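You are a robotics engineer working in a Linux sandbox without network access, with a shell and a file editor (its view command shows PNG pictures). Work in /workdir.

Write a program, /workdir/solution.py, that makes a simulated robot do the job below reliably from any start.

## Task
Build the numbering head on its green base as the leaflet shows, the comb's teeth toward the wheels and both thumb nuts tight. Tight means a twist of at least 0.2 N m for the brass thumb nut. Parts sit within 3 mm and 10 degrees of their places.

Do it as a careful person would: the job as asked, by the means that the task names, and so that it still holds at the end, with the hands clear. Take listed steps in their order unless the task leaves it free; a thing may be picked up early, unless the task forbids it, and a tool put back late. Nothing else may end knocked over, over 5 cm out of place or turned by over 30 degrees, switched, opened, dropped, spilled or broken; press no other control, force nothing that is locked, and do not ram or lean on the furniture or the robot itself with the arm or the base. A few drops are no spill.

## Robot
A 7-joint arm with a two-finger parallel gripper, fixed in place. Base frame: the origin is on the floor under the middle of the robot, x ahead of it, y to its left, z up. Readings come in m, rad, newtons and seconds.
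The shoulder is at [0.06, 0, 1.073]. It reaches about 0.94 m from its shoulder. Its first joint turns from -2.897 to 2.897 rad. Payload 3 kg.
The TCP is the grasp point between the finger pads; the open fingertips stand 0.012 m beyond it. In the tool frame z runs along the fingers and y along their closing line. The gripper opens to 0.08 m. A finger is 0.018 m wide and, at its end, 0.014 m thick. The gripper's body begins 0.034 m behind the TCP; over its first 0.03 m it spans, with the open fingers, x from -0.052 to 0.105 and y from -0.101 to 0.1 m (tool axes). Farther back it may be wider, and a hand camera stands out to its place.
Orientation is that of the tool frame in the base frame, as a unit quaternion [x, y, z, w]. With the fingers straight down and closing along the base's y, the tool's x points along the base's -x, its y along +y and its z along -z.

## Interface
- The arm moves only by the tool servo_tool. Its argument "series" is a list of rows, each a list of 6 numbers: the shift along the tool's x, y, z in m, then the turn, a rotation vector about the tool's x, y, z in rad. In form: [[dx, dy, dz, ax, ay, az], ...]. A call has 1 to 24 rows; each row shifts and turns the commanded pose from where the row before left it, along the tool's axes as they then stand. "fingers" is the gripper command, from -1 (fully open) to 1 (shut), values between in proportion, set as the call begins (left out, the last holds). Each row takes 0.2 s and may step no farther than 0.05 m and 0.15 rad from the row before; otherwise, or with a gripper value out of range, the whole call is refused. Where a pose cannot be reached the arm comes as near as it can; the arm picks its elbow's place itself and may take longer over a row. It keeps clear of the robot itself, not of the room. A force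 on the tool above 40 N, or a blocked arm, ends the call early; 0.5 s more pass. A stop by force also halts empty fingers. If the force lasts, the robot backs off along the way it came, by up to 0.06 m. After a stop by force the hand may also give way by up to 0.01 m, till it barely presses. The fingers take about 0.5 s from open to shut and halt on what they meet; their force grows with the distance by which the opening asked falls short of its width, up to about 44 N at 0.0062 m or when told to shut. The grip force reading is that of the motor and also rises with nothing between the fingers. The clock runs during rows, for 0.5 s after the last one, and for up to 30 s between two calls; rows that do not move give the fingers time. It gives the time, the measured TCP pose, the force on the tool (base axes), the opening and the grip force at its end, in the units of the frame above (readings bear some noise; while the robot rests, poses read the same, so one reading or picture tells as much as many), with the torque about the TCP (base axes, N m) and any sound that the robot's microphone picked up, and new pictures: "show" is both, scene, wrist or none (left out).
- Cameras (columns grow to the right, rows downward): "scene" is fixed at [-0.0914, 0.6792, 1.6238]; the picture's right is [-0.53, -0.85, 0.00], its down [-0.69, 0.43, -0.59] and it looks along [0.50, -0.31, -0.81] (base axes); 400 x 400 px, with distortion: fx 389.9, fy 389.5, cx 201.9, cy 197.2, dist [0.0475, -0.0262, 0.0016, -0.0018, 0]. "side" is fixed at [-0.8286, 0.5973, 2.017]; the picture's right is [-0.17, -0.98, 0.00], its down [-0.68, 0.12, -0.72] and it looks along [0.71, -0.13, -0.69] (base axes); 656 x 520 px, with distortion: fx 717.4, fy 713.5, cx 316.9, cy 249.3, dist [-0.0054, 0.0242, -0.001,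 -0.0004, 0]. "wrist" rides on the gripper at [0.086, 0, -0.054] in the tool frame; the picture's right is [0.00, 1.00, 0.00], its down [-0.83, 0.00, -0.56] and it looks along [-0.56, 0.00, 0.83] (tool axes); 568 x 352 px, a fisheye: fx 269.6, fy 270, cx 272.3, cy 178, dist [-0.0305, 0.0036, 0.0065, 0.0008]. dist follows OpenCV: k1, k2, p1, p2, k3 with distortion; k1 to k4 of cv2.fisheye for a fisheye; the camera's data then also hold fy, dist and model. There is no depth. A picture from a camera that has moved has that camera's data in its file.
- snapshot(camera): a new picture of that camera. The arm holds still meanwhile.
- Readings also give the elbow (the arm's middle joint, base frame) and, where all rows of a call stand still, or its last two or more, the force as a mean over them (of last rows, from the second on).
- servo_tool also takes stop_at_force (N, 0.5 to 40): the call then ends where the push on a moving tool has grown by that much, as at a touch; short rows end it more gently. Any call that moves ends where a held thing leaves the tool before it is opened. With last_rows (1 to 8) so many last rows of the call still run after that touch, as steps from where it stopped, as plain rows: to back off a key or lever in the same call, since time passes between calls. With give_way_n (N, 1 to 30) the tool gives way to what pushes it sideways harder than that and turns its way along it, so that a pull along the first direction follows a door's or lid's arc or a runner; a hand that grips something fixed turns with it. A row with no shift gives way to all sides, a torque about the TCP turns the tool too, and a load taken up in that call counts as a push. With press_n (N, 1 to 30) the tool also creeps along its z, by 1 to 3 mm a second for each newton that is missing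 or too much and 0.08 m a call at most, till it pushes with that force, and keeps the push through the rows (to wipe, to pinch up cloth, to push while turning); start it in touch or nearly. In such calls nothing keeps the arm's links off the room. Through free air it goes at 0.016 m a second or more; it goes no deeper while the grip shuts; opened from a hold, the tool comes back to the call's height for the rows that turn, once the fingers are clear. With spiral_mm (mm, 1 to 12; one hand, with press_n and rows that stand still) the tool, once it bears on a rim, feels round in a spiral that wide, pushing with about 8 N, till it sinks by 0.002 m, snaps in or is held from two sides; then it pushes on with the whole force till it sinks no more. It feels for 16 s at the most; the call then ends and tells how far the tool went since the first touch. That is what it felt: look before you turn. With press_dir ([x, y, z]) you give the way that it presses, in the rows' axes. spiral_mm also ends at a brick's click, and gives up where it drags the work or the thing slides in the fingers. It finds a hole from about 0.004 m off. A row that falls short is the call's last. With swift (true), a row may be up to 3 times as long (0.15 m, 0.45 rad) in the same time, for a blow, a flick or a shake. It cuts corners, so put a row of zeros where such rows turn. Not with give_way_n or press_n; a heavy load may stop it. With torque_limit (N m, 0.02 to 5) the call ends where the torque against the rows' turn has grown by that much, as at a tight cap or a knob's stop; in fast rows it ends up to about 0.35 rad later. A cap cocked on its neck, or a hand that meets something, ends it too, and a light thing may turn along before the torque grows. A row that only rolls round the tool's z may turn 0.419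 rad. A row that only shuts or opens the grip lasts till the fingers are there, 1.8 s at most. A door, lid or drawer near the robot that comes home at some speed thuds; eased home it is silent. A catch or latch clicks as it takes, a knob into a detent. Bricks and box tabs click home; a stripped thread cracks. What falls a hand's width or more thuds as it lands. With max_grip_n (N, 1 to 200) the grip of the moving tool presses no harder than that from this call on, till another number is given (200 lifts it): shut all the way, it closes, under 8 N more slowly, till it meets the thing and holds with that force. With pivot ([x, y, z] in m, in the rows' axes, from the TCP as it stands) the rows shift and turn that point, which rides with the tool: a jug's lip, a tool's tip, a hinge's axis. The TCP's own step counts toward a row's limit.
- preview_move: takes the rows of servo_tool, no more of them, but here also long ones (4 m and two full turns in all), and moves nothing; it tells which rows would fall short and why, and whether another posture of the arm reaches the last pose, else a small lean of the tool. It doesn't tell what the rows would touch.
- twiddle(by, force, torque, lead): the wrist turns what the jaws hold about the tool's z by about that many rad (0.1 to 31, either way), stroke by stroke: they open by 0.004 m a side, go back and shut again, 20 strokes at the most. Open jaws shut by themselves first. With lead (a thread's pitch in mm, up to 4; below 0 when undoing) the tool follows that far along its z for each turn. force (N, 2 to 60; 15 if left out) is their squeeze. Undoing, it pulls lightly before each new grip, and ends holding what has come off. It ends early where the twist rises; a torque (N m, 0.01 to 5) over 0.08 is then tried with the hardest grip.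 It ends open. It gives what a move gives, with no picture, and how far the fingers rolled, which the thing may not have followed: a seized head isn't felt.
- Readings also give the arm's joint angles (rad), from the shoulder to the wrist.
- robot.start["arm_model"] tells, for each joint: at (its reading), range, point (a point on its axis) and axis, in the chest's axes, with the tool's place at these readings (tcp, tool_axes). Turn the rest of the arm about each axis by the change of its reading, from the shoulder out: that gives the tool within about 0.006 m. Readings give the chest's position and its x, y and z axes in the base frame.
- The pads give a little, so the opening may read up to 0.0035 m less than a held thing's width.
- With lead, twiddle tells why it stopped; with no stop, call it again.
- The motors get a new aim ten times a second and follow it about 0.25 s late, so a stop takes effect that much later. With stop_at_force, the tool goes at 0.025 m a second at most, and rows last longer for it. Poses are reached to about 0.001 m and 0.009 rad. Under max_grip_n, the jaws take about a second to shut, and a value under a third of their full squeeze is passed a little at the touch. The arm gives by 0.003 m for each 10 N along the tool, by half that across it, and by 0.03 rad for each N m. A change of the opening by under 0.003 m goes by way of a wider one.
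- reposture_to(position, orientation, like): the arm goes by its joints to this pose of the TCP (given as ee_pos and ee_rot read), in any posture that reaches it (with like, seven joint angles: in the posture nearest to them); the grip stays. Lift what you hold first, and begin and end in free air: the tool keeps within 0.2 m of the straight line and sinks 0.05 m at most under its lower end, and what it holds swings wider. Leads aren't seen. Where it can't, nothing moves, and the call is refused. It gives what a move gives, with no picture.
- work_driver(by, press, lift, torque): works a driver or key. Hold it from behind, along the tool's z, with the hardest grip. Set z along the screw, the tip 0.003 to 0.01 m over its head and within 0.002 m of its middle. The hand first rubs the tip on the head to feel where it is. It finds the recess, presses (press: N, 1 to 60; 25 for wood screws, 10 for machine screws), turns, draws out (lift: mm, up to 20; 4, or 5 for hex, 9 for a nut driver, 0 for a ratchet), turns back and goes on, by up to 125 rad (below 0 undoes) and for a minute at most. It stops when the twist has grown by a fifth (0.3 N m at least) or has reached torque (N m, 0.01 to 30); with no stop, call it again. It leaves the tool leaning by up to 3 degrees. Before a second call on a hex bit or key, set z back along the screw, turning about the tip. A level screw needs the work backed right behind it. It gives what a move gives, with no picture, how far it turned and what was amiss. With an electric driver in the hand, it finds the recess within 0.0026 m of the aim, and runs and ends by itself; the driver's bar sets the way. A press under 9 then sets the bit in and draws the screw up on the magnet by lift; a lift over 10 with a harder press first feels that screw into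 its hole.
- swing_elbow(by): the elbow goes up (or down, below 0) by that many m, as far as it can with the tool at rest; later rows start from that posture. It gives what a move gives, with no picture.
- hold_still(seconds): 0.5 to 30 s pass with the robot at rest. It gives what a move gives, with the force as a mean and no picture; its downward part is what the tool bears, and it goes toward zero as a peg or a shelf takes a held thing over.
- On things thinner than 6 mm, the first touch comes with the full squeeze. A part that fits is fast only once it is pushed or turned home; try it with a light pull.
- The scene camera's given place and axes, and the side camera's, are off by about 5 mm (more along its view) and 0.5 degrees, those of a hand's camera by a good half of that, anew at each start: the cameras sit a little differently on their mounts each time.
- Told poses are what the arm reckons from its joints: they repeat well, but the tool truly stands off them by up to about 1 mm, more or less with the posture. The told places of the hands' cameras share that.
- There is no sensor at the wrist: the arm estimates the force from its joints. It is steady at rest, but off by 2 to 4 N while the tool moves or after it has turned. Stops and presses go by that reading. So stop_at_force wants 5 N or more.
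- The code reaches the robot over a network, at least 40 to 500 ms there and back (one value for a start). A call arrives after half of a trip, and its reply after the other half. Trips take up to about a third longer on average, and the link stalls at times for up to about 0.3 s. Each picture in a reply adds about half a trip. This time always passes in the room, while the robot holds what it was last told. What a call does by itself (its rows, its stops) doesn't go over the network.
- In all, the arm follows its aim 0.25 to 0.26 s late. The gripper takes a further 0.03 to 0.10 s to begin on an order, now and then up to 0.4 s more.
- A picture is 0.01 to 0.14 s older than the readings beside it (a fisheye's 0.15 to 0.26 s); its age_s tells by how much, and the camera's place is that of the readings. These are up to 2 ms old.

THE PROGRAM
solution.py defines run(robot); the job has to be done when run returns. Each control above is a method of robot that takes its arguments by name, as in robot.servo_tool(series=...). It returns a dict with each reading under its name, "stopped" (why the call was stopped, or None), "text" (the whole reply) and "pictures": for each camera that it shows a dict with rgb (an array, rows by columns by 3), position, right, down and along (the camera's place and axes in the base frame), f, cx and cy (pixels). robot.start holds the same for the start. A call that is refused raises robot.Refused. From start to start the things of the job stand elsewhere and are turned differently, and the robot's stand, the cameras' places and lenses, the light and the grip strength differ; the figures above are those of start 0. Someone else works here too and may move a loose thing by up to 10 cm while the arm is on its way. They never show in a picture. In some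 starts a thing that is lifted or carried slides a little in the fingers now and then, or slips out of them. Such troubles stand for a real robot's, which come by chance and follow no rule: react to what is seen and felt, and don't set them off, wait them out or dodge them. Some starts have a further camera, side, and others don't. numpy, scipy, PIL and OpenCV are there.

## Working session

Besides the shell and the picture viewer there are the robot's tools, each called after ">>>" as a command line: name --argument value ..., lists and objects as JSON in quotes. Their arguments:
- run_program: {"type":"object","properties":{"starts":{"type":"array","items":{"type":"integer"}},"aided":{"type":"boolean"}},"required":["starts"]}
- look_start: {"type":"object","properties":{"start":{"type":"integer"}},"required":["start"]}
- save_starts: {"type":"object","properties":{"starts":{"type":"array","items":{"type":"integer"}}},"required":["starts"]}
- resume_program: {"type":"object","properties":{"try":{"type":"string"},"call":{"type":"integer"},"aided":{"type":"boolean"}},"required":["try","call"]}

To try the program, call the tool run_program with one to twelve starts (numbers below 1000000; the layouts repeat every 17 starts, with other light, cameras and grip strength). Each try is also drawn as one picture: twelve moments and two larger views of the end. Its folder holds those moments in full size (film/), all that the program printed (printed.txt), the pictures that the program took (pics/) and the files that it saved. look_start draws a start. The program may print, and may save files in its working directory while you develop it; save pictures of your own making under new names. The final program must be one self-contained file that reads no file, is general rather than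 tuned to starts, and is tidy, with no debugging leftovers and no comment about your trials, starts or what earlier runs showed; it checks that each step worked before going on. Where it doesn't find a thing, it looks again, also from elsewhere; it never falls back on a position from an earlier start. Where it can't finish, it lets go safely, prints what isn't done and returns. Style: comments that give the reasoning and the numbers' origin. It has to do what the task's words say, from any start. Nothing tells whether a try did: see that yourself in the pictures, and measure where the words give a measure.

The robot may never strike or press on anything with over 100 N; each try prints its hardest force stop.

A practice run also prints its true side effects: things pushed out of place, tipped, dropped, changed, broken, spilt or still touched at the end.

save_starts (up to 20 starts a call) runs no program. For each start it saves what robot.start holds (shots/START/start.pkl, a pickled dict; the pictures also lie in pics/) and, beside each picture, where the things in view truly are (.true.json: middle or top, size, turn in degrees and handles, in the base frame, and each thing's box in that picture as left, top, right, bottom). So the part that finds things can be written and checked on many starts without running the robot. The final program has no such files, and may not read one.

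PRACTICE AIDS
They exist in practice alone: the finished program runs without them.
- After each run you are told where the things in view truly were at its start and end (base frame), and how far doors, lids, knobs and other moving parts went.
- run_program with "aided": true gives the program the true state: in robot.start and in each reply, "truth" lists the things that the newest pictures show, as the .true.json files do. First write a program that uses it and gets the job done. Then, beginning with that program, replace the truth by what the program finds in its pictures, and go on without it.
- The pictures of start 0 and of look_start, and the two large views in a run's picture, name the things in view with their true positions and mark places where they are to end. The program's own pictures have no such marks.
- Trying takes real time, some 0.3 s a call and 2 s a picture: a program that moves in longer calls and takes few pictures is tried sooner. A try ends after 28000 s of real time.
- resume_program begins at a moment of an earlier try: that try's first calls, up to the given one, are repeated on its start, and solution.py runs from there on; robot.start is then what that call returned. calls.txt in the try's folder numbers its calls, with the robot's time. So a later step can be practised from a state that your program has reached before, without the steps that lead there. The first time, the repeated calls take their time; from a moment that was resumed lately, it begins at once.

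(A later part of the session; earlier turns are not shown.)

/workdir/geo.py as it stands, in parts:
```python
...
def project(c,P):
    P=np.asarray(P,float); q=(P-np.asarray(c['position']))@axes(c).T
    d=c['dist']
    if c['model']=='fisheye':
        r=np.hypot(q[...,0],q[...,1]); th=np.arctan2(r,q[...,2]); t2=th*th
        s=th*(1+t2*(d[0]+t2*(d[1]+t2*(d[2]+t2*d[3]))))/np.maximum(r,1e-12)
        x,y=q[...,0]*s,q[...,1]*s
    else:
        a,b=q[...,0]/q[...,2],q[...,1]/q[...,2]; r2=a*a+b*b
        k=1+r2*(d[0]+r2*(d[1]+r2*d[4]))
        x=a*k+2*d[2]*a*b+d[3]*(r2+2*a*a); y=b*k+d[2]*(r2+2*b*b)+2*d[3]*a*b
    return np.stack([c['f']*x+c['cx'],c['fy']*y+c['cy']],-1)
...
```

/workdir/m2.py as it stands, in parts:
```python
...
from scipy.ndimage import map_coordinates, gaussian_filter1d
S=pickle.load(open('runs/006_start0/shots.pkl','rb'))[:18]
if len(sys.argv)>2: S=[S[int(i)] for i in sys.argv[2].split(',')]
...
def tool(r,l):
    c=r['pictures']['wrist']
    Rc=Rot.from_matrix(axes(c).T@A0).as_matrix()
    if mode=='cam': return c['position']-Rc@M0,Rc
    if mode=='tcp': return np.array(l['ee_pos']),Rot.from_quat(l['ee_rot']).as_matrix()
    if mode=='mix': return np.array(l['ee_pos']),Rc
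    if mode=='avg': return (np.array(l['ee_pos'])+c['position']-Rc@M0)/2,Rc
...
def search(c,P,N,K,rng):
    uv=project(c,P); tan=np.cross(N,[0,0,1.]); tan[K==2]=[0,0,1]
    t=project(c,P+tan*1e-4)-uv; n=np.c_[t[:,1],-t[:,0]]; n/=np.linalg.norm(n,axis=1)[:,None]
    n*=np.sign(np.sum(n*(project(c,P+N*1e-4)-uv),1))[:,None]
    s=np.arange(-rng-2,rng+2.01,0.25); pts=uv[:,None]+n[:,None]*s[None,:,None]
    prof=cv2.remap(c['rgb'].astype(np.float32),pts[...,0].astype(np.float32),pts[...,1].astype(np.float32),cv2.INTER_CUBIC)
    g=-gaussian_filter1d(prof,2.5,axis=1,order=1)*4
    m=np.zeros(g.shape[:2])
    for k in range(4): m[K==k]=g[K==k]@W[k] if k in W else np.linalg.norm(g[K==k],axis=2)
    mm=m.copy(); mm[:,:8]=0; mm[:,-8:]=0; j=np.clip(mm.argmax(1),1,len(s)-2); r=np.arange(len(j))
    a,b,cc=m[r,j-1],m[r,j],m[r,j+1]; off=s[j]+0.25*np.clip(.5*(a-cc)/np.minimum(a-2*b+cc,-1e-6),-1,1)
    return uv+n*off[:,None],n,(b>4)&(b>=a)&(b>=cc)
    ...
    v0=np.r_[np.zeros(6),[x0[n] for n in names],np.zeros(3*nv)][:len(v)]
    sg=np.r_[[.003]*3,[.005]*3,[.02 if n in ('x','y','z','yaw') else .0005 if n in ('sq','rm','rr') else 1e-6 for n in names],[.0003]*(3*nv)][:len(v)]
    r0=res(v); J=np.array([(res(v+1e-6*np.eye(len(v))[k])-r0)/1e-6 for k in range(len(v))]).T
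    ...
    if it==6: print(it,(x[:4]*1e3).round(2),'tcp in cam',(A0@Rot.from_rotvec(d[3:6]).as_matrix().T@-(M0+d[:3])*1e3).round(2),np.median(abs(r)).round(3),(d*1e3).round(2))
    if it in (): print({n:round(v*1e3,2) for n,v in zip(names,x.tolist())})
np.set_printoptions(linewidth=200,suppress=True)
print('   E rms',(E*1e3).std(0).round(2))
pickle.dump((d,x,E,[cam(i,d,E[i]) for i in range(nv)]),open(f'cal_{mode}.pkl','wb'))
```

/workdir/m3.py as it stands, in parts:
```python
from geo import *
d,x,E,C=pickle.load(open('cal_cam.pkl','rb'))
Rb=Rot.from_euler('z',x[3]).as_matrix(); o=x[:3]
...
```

View /workdir/view/a.png

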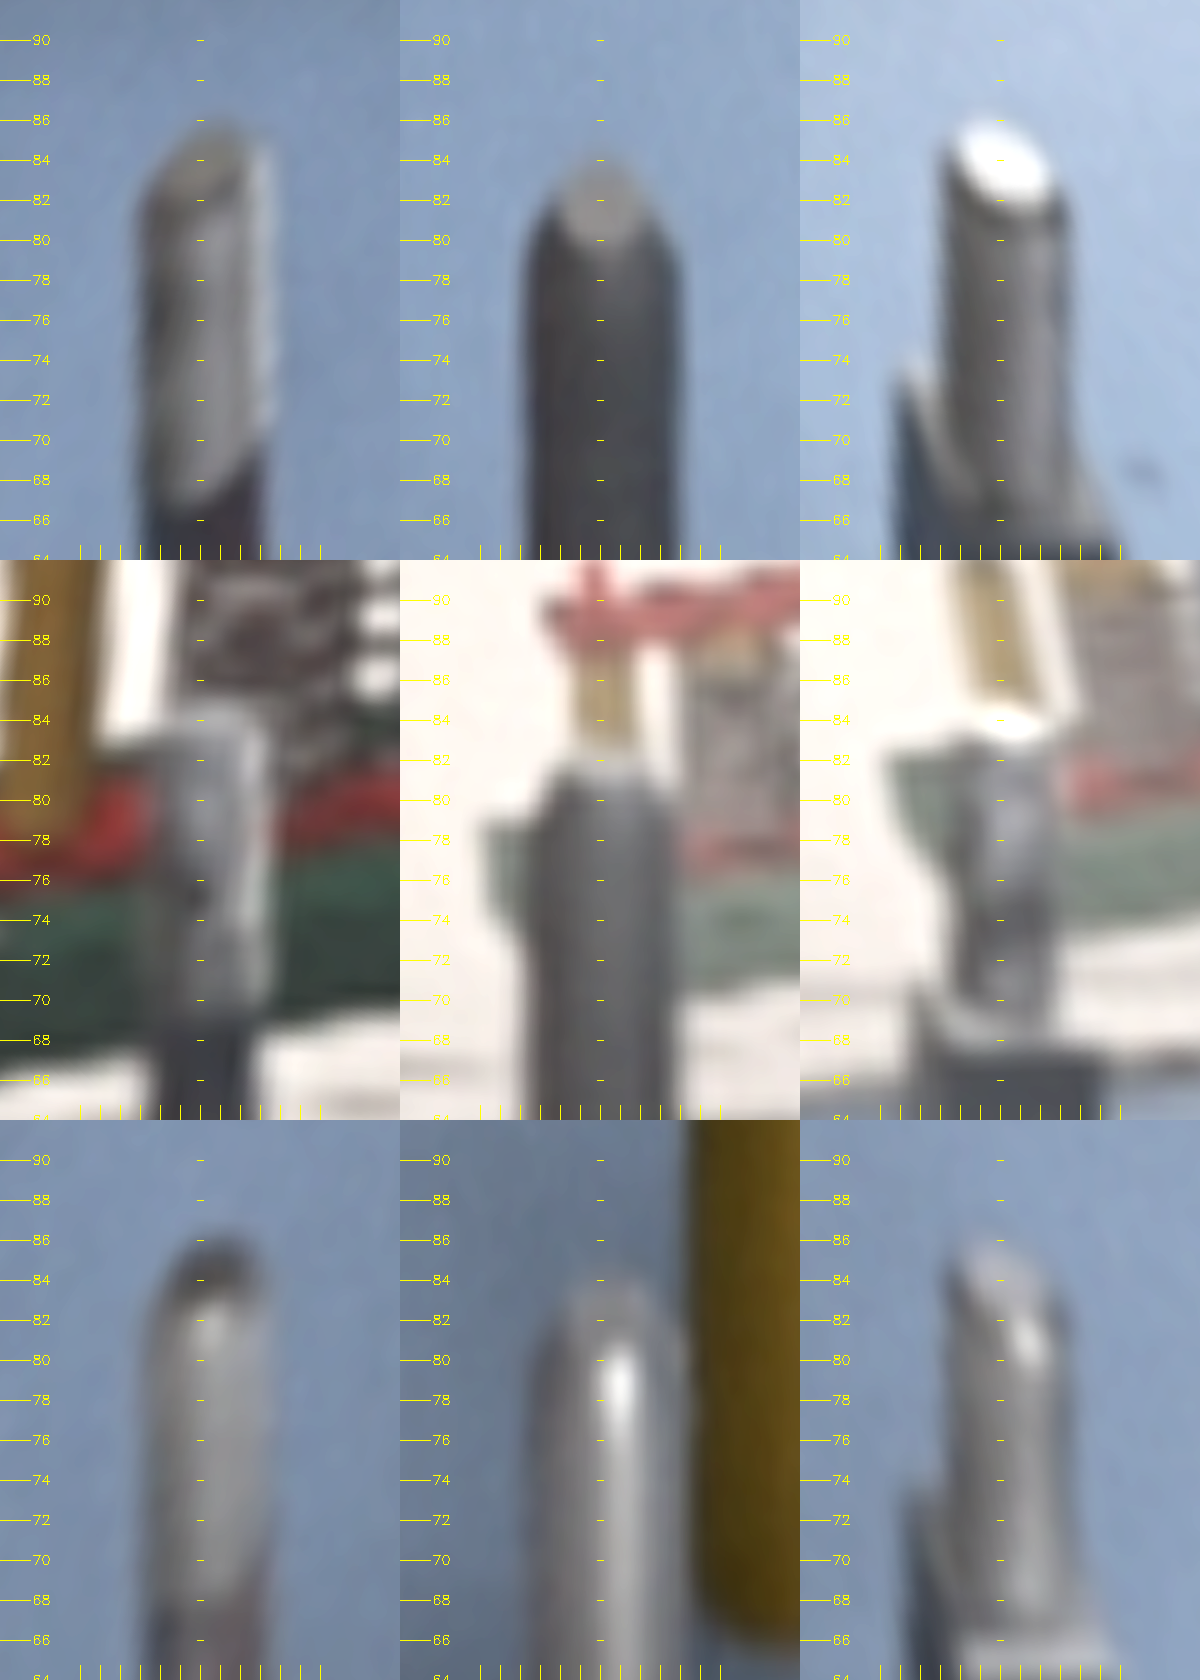

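```bash
mkdir -p /workdir/src; cd /workdir/src; cat > p1_basics.py <<'EOF'
import cv2
import numpy as np
from scipy.ndimage import gaussian_filter1d
from scipy.spatial.transform import Rotation

MM = 0.001
UP = np.array([0.0, 0.0, 1.0])
STILL = [0.0] * 6

# The wrist camera's nominal mount in the tool frame: its place; right, down and along as rows.
MOUNT = np.array([0.0862, 0.0, -0.0533])
MOUNT_AXES = Rotation.from_matrix([[0, 1, 0], [-0.827, 0, -0.562], [-0.562, 0, 0.827]]).as_matrix()


class Trouble(Exception):
    """A step did not work."""


def unit(v):
    v = np.asarray(v, float)
    return v / np.maximum(np.linalg.norm(v, axis=-1, keepdims=True), 1e-12)


def turn(vector):
    return Rotation.from_rotvec(vector).as_matrix()


def turn_z(angle):
    c, s = np.cos(angle), np.sin(angle)
    return np.array([[c, -s, 0], [s, c, 0], [0, 0, 1.0]])


def rotvec(R):
    return Rotation.from_matrix(R).as_rotvec()


def wrap(angle):
    return (angle + np.pi) % (2 * np.pi) - np.pi


def bearing(v):
    return float(np.arctan2(v[1], v[0]))


def heading(angle):
    return np.array([np.cos(angle), np.sin(angle), 0.0])


def flat_distance(a, b):
    return float(np.hypot(a[0] - b[0], a[1] - b[1]))


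def at_height(p, z):
    return np.array([p[0], p[1], z])


def swing(a, b):
    """The rotation vector of the shortest turn from direction a to direction b."""
    axis = np.cross(a, b)
    return unit(axis) * np.arctan2(np.linalg.norm(axis), np.dot(a, b))


def tool_axes(yaw, pitch=0.0):
    """Fingers down with the camera looking toward yaw; a positive pitch raises the camera."""
    return turn_z(yaw) @ np.diag([-1.0, 1.0, -1.0]) @ turn([0, pitch, 0])


class Frame:
    """A rigid placement: origin p, and axes as the columns of R."""

    def __init__(self, p=(0, 0, 0), R=np.eye(3)):
        self.p, self.R = np.array(p, float), np.array(R, float)

    def __matmul__(self, other):
        return Frame(self.p + self.R @ other.p, self.R @ other.R)

    def inverse(self):
        return Frame(-self.R.T @ self.p, self.R.T)

    def out(self, points):
        return np.asarray(points, float) @ self.R.T + self.p

    def into(self, points):
        return (np.asarray(points, float) - self.p) @ self.R

    def moved(self, shift):
        return Frame(self.p + shift, self.R)

    def nudged(self, d):
        """Shifted by d[:3] and turned by d[3:], both in its own axes."""
        return self @ Frame(d[:3], turn(d[3:6]))


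class View:
    """A picture, its lens, and the camera's frame (axes: right, down, along)."""

    def __init__(self, picture):
        self.rgb = np.asarray(picture["rgb"], np.float32)
        axes = np.array([picture[k] for k in ("right", "down", "along")], float).T
        self.told = Frame(picture["position"], Rotation.from_matrix(axes).as_matrix())
        self.eye = self.told
        self.focal = np.array([picture["f"], picture.get("fy", picture["f"])])
        self.centre = np.array([picture["cx"], picture["cy"]])
        self.dist = np.r_[picture.get("dist", []), np.zeros(5)][:5]
        self.fisheye = picture.get("model") == "fisheye"
        self.clear = np.zeros(self.rgb.shape[:2], np.uint8)
        self.clear[2:-2, 2:-2] = 1

    def project(self, points, eye=None):
        q = (eye or self.eye).into(points)
        k = self.dist
        if self.fisheye:
            r = np.maximum(np.hypot(q[..., 0], q[..., 1]), 1e-9)
            a = np.minimum(np.arctan2(r, q[..., 2]), 1.5)
            bent = a * np.polyval([k[3], k[2], k[1], k[0], 1], a * a)
            return q[..., :2] * (bent / r)[..., None] * self.focal + self.centre
        x, y = (np.clip(q[..., i] / np.maximum(q[..., 2], 1e-6), -1.2, 1.2) for i in (0, 1))
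        r2 = x * x + y * y
        s = np.polyval([k[4], k[1], k[0], 1], r2)
        xy = np.stack([x * s + 2 * k[2] * x * y + k[3] * (r2 + 2 * x * x),
                       y * s + 2 * k[3] * x * y + k[2] * (r2 + 2 * y * y)], -1)
        return xy * self.focal + self.centre

    def rays(self, pixels):
        """The directions in which the (fisheye) wrist camera sees these pixels."""
        xy = (np.asarray(pixels, float) - self.centre) / self.focal
        k, bent = self.dist, np.linalg.norm(xy, axis=-1, keepdims=True)
        a = bent
        for _ in range(8):
            a = bent / np.polyval([k[3], k[2], k[1], k[0], 1], a * a)
        return np.concatenate([unit(xy) * np.sin(a), np.cos(a)], -1) @ self.eye.R.T

    def read(self, pixels, image=None, how=cv2.INTER_LINEAR):
        image = self.rgb if image is None else image
        uv = np.asarray(pixels, np.float32)
        if uv.ndim == 2:
            return cv2.remap(image, uv[None], None, how)[0]
        return cv2.remap(image, uv, None, how)

    def sees(self, pixels):
        return self.read(pixels, self.clear, cv2.INTER_NEAREST) > 0

    def hide(self, points):
        """Marks as blocked whatever lies behind a convex thing with these corners."""
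        hull = cv2.convexHull(np.round(self.project(points)).astype(np.int32))
        cv2.fillConvexPoly(self.clear, hull, 0)
EOF
cat > /workdir/m4.py <<'EOF'
from geo import *
d,x,E,C=pickle.load(open('cal_cam.pkl','rb'))
S=pickle.load(open('runs/006_start0/shots.pkl','rb'))
A0=np.array([[0,1,0],[-.8268,0,-.5625],[-.5625,0,.8268]]); M0=np.array([0.0862,0,-0.0533])
rows=[]
for i,op in ((17,.08),(19,.04),(21,0)):
    c=dict(S[i][1]['pictures']['wrist']); c['position']=M0+d[:3]; c['right'],c['down'],c['along']=A0@Rot.from_rotvec(d[3:6]).as_matrix().T
    res=0.0001
    Y,Z=np.meshgrid(np.arange(-800,800)*res,0.016-np.arange(560)*res)
    uv=project(c,np.stack([0*Y+0.009,Y,Z],-1)).astype(np.float32)
    a=cv2.remap(c['rgb'][...,::-1].copy(),uv[...,0],uv[...,1],cv2.INTER_CUBIC)
    a=np.clip(a*1.4,0,255).astype(np.uint8)
    for z in range(-36,16,4):
        y=int((16-z)*10); cv2.putText(a,str(z),(2,y+4),0,.45,(0,255,255))
        for yy in range(-80,80,5): cv2.circle(a,(800+yy*10,y),1,(0,255,255) if yy%20 else (0,0,255),-1)
    rows.append(a)
cv2.imwrite('view/a.png',np.vstack(rows))
EOF
cd /workdir; python3 m4.py
```

```text
(no output)
```

View /workdir/view/a.png

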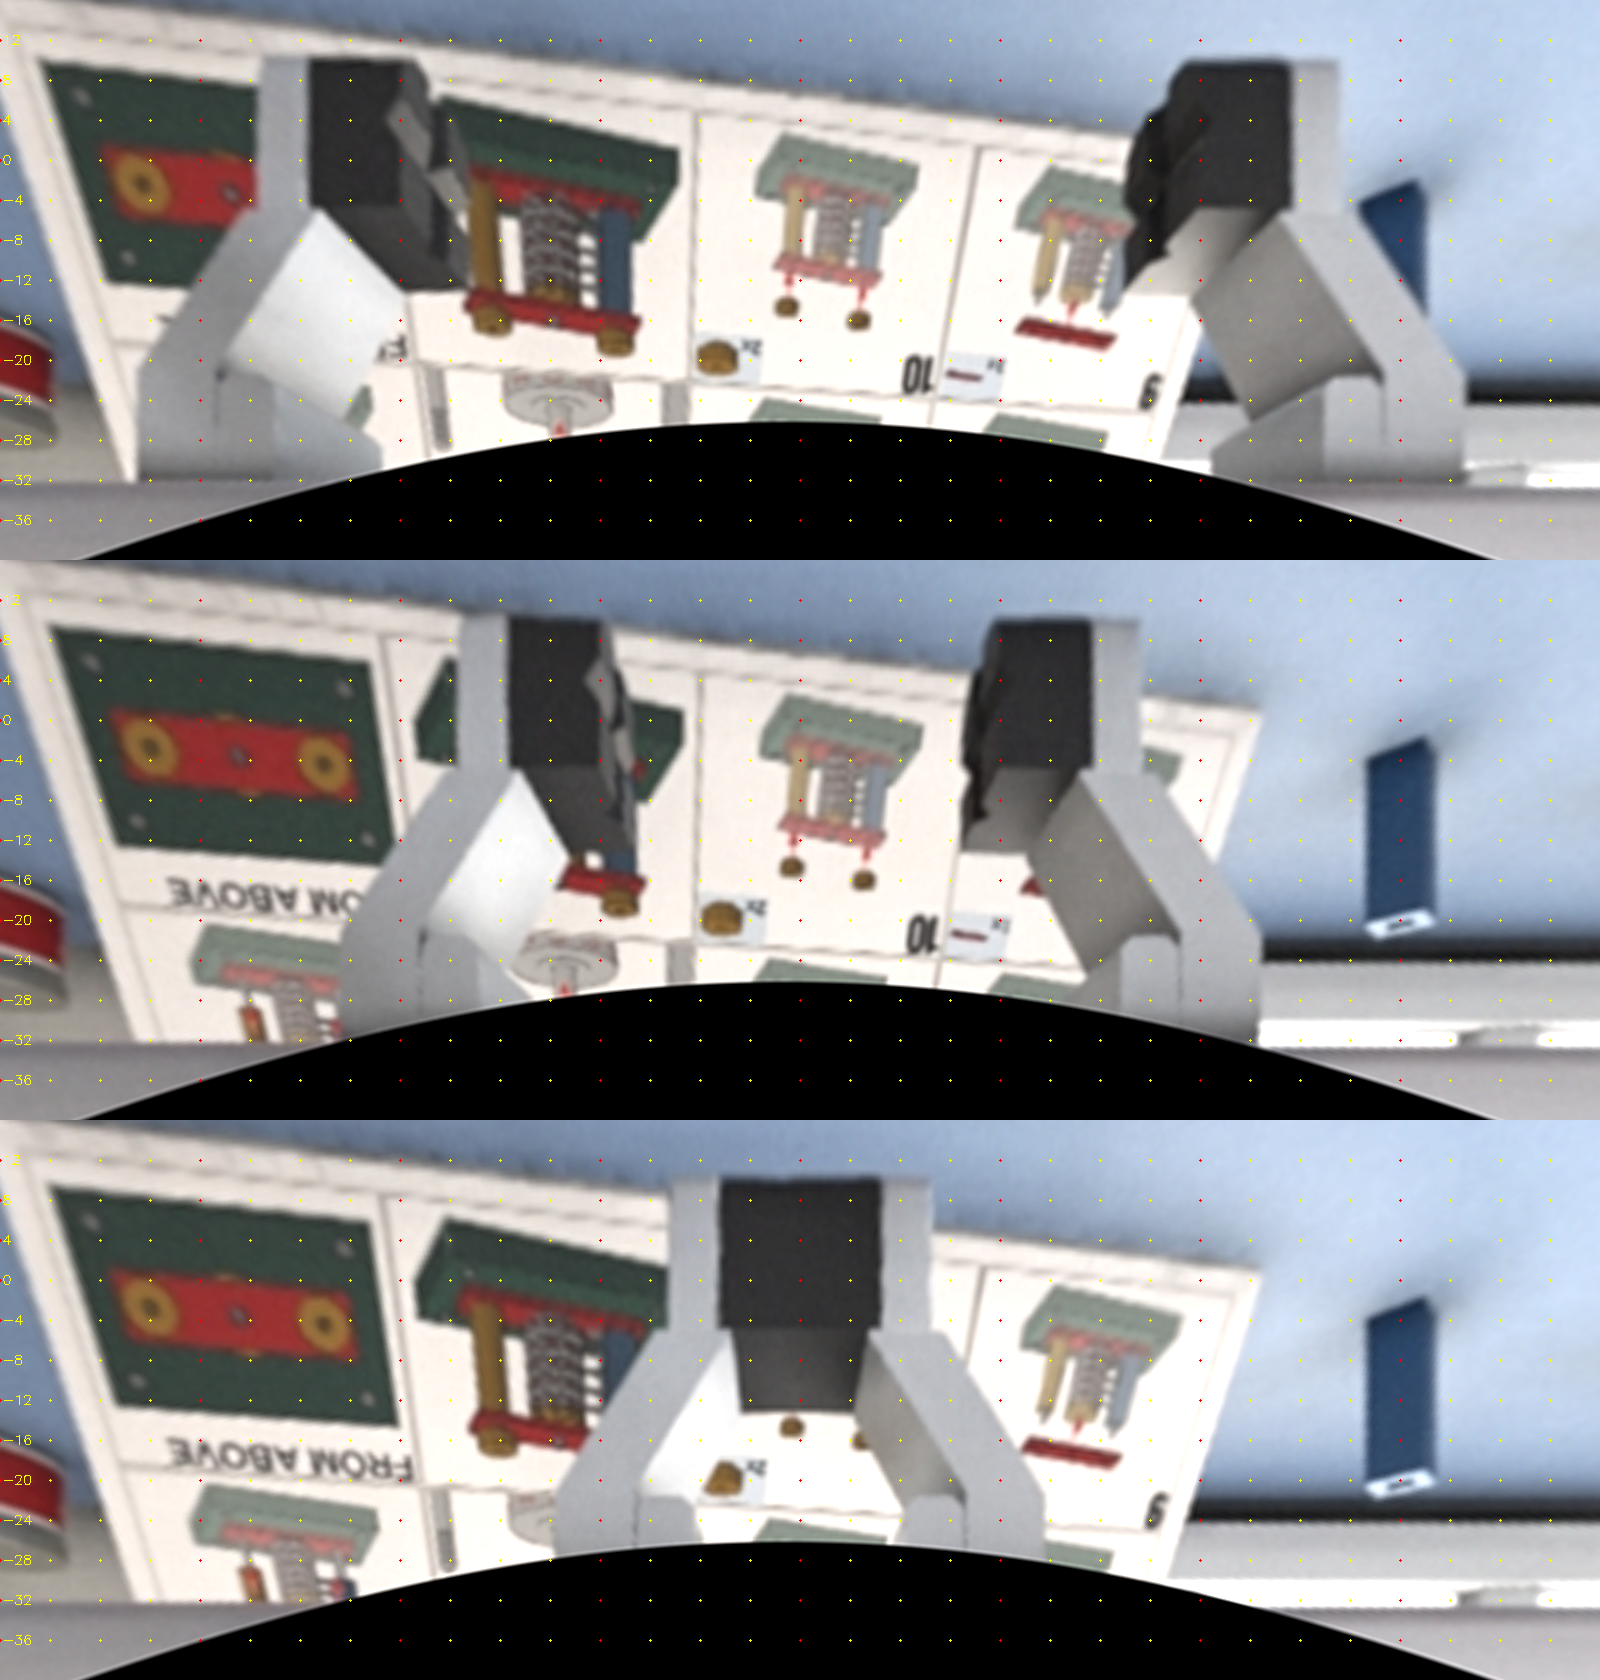

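```bash
cd /workdir; for g in 1 1.5 2.2; do sed -e "s/prof=cv2.remap(c\['rgb'\].astype(np.float32)/prof=cv2.remap((c['rgb'].astype(np.float32)\/128)**$g*128/" -e "s/if it in (): print/if it==6: print/" -e "s/(b>4)/(b>2)/" -e "s/cal_{mode}/cal_x/" -e "s/in ('sq','rm','rr')/in ('sq','rm','rr','pl','pw')/" m2.py > m2b.py; python3 m2b.py cam | cut -c1-230; done
```

```text
6 [ 436.77  394.68  769.16 2353.63] tcp in cam [ 1.47 42.39 92.18] 0.185 [ 1.14 -1.58  1.68  0.25 -8.67 -1.42]
{'x': 436.77, 'y': 394.68, 'z': 769.16, 'yaw': 2353.63, 'bu': 60.0, 'bv': 36.0, 'bz': -3.9, 'pl': 57.96, 'pw': 16.05, 'pt': 6.0, 'su': 43.0, 'rm': 3.83, 'rr': 2.75, 'sq': 4.14, 'gl': 72.0, 'gw': 48.0, 'gz': -6.0}
   E rms [0.19 0.19 0.12]
6 [ 436.77  394.68  769.12 2353.52] tcp in cam [ 1.45 42.43 92.16] 0.179 [ 1.18 -1.55  1.74  0.38 -8.9  -1.34]
{'x': 436.77, 'y': 394.68, 'z': 769.12, 'yaw': 2353.52, 'bu': 60.0, 'bv': 36.0, 'bz': -3.9, 'pl': 57.8, 'pw': 15.88, 'pt': 6.0, 'su': 43.0, 'rm': 3.91, 'rr': 2.84, 'sq': 4.05, 'gl': 72.0, 'gw': 48.0, 'gz': -6.0}
   E rms [0.19 0.2  0.13]
6 [ 436.75  394.69  769.08 2353.51] tcp in cam [ 1.43 42.46 92.15] 0.18 [ 1.22 -1.53  1.8   0.52 -9.15 -1.43]
{'x': 436.75, 'y': 394.69, 'z': 769.08, 'yaw': 2353.51, 'bu': 60.0, 'bv': 36.0, 'bz': -3.9, 'pl': 57.61, 'pw': 15.68, 'pt': 6.0, 'su': 43.0, 'rm': 4.03, 'rr': 2.97, 'sq': 3.94, 'gl': 72.0, 'gw': 48.0, 'gz': -6.0}
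   E rms [0.19 0.2  0.13]
```

```bash
cd /workdir; ls; ls src runs; cat src/p1_basics.py; cat geo.py
```

```text
cal_avg.pkl
cal_cam.pkl
cal_mix.pkl
cal_tcp.pkl
cal_x.pkl
geo.py
m1.py
m2.py
m2b.py
m3.py
m4.py
o1.txt
o2.txt
pics
runs
shots
solution.py
src
start0
t_base.py
view
runs:
002_start11
003_start0
006_start0

src:
p1_basics.py
import cv2
import numpy as np
from scipy.ndimage import gaussian_filter1d
from scipy.spatial.transform import Rotation

MM = 0.001
UP = np.array([0.0, 0.0, 1.0])
STILL = [0.0] * 6

# The wrist camera's nominal mount in the tool frame: its place; right, down and along as rows.
MOUNT = np.array([0.0862, 0.0, -0.0533])
MOUNT_AXES = Rotation.from_matrix([[0, 1, 0], [-0.827, 0, -0.562], [-0.562, 0, 0.827]]).as_matrix()


class Trouble(Exception):
    """A step did not work."""


def unit(v):
    v = np.asarray(v, float)
    return v / np.maximum(np.linalg.norm(v, axis=-1, keepdims=True), 1e-12)


def turn(vector):
    return Rotation.from_rotvec(vector).as_matrix()


def turn_z(angle):
    c, s = np.cos(angle), np.sin(angle)
    return np.array([[c, -s, 0], [s, c, 0], [0, 0, 1.0]])


def rotvec(R):
    return Rotation.from_matrix(R).as_rotvec()


def wrap(angle):
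    return (angle + np.pi) % (2 * np.pi) - np.pi


def bearing(v):
    return float(np.arctan2(v[1], v[0]))


def heading(angle):
    return np.array([np.cos(angle), np.sin(angle), 0.0])


def flat_distance(a, b):
    return float(np.hypot(a[0] - b[0], a[1] - b[1]))


def at_height(p, z):
    return np.array([p[0], p[1], z])


def swing(a, b):
    """The rotation vector of the shortest turn from direction a to direction b."""
    axis = np.cross(a, b)
    return unit(axis) * np.arctan2(np.linalg.norm(axis), np.dot(a, b))


def tool_axes(yaw, pitch=0.0):
    """Fingers down with the camera looking toward yaw; a positive pitch raises the camera."""
    return turn_z(yaw) @ np.diag([-1.0, 1.0, -1.0]) @ turn([0, pitch, 0])


class Frame:
    """A rigid placement: origin p, and axes as the columns of R."""

    def __init__(self, p=(0, 0, 0), R=np.eye(3)):
        self.p, self.R = np.array(p, float), np.array(R, float)

    def __matmul__(self, other):
        return Frame(self.p + self.R @ other.p, self.R @ other.R)

    def inverse(self):
        return Frame(-self.R.T @ self.p, self.R.T)

    def out(self, points):
        return np.asarray(points, float) @ self.R.T + self.p

    def into(self, points):
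        return (np.asarray(points, float) - self.p) @ self.R

    def moved(self, shift):
        return Frame(self.p + shift, self.R)

    def nudged(self, d):
        """Shifted by d[:3] and turned by d[3:], both in its own axes."""
        return self @ Frame(d[:3], turn(d[3:6]))


class View:
    """A picture, its lens, and the camera's frame (axes: right, down, along)."""

    def __init__(self, picture):
        self.rgb = np.asarray(picture["rgb"], np.float32)
        axes = np.array([picture[k] for k in ("right", "down", "along")], float).T
        self.told = Frame(picture["position"], Rotation.from_matrix(axes).as_matrix())
        self.eye = self.told
        self.focal = np.array([picture["f"], picture.get("fy", picture["f"])])
        self.centre = np.array([picture["cx"], picture["cy"]])
        self.dist = np.r_[picture.get("dist", []), np.zeros(5)][:5]
        self.fisheye = picture.get("model") == "fisheye"
        self.clear = np.zeros(self.rgb.shape[:2], np.uint8)
        self.clear[2:-2, 2:-2] = 1

    def project(self, points, eye=None):
        q = (eye or self.eye).into(points)
        k = self.dist
        if self.fisheye:
            r = np.maximum(np.hypot(q[..., 0], q[..., 1]), 1e-9)
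            a = np.minimum(np.arctan2(r, q[..., 2]), 1.5)
            bent = a * np.polyval([k[3], k[2], k[1], k[0], 1], a * a)
            return q[..., :2] * (bent / r)[..., None] * self.focal + self.centre
        x, y = (np.clip(q[..., i] / np.maximum(q[..., 2], 1e-6), -1.2, 1.2) for i in (0, 1))
        r2 = x * x + y * y
        s = np.polyval([k[4], k[1], k[0], 1], r2)
        xy = np.stack([x * s + 2 * k[2] * x * y + k[3] * (r2 + 2 * x * x),
                       y * s + 2 * k[3] * x * y + k[2] * (r2 + 2 * y * y)], -1)
        return xy * self.focal + self.centre

    def rays(self, pixels):
        """The directions in which the (fisheye) wrist camera sees these pixels."""
        xy = (np.asarray(pixels, float) - self.centre) / self.focal
        k, bent = self.dist, np.linalg.norm(xy, axis=-1, keepdims=True)
        a = bent
        for _ in range(8):
            a = bent / np.polyval([k[3], k[2], k[1], k[0], 1], a * a)
        return np.concatenate([unit(xy) * np.sin(a), np.cos(a)], -1) @ self.eye.R.T

    def read(self, pixels, image=None, how=cv2.INTER_LINEAR):
        image = self.rgb if image is None else image
        uv = np.asarray(pixels, np.float32)
        if uv.ndim == 2:
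            return cv2.remap(image, uv[None], None, how)[0]
        return cv2.remap(image, uv, None, how)

    def sees(self, pixels):
        return self.read(pixels, self.clear, cv2.INTER_NEAREST) > 0

    def hide(self, points):
        """Marks as blocked whatever lies behind a convex thing with these corners."""
        hull = cv2.convexHull(np.round(self.project(points)).astype(np.int32))
        cv2.fillConvexPoly(self.clear, hull, 0)
import numpy as np, cv2, pickle, json
from scipy.spatial.transform import Rotation as Rot
def axes(c): return np.array([c['right'],c['down'],c['along']],float)
def project(c,P):
    P=np.asarray(P,float); q=(P-np.asarray(c['position']))@axes(c).T
    d=c['dist']
    if c['model']=='fisheye':
        r=np.hypot(q[...,0],q[...,1]); th=np.arctan2(r,q[...,2]); t2=th*th
        s=th*(1+t2*(d[0]+t2*(d[1]+t2*(d[2]+t2*d[3]))))/np.maximum(r,1e-12)
        x,y=q[...,0]*s,q[...,1]*s
    else:
        a,b=q[...,0]/q[...,2],q[...,1]/q[...,2]; r2=a*a+b*b
        k=1+r2*(d[0]+r2*(d[1]+r2*d[4]))
        x=a*k+2*d[2]*a*b+d[3]*(r2+2*a*a); y=b*k+d[2]*(r2+2*b*b)+2*d[3]*a*b
    return np.stack([c['f']*x+c['cx'],c['fy']*y+c['cy']],-1)
def rays(c,uv):
    uv=np.asarray(uv,float); d=c['dist']
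    x=(uv[...,0]-c['cx'])/c['f']; y=(uv[...,1]-c['cy'])/c['fy']
    if c['model']=='fisheye':
        rd=np.hypot(x,y); th=rd.copy()
        for _ in range(12):
            t2=th*th; th=rd/(1+t2*(d[0]+t2*(d[1]+t2*(d[2]+t2*d[3]))))
        s=np.sin(th)/np.maximum(rd,1e-12); q=np.stack([x*s,y*s,np.cos(th)],-1)
    else:
        a,b=x.copy(),y.copy()
        for _ in range(12):
            r2=a*a+b*b; k=1+r2*(d[0]+r2*(d[1]+r2*d[4]))
            a,b=(x-2*d[2]*a*b-d[3]*(r2+2*a*a))/k,(y-d[2]*(r2+2*b*b)-2*d[3]*a*b)/k
        q=np.stack([a,b,np.ones_like(a)],-1); q/=np.linalg.norm(q,axis=-1,keepdims=True)
    return q@axes(c)
def onplane(c,uv,z):
    r=rays(c,uv); p=np.asarray(c['position']); return p+r*((z-p[2])/r[...,2])[...,None]
def tri(obs):
    A=np.zeros((3,3));b=np.zeros(3)
    for c,uv in obs:
        r=rays(c,uv); M=np.eye(3)-np.outer(r,r); A+=M; b+=M@np.asarray(c['position'])
    return np.linalg.solve(A,b)
def start(s): return pickle.load(open(f'/workdir/shots/{s}/start.pkl','rb'))
```

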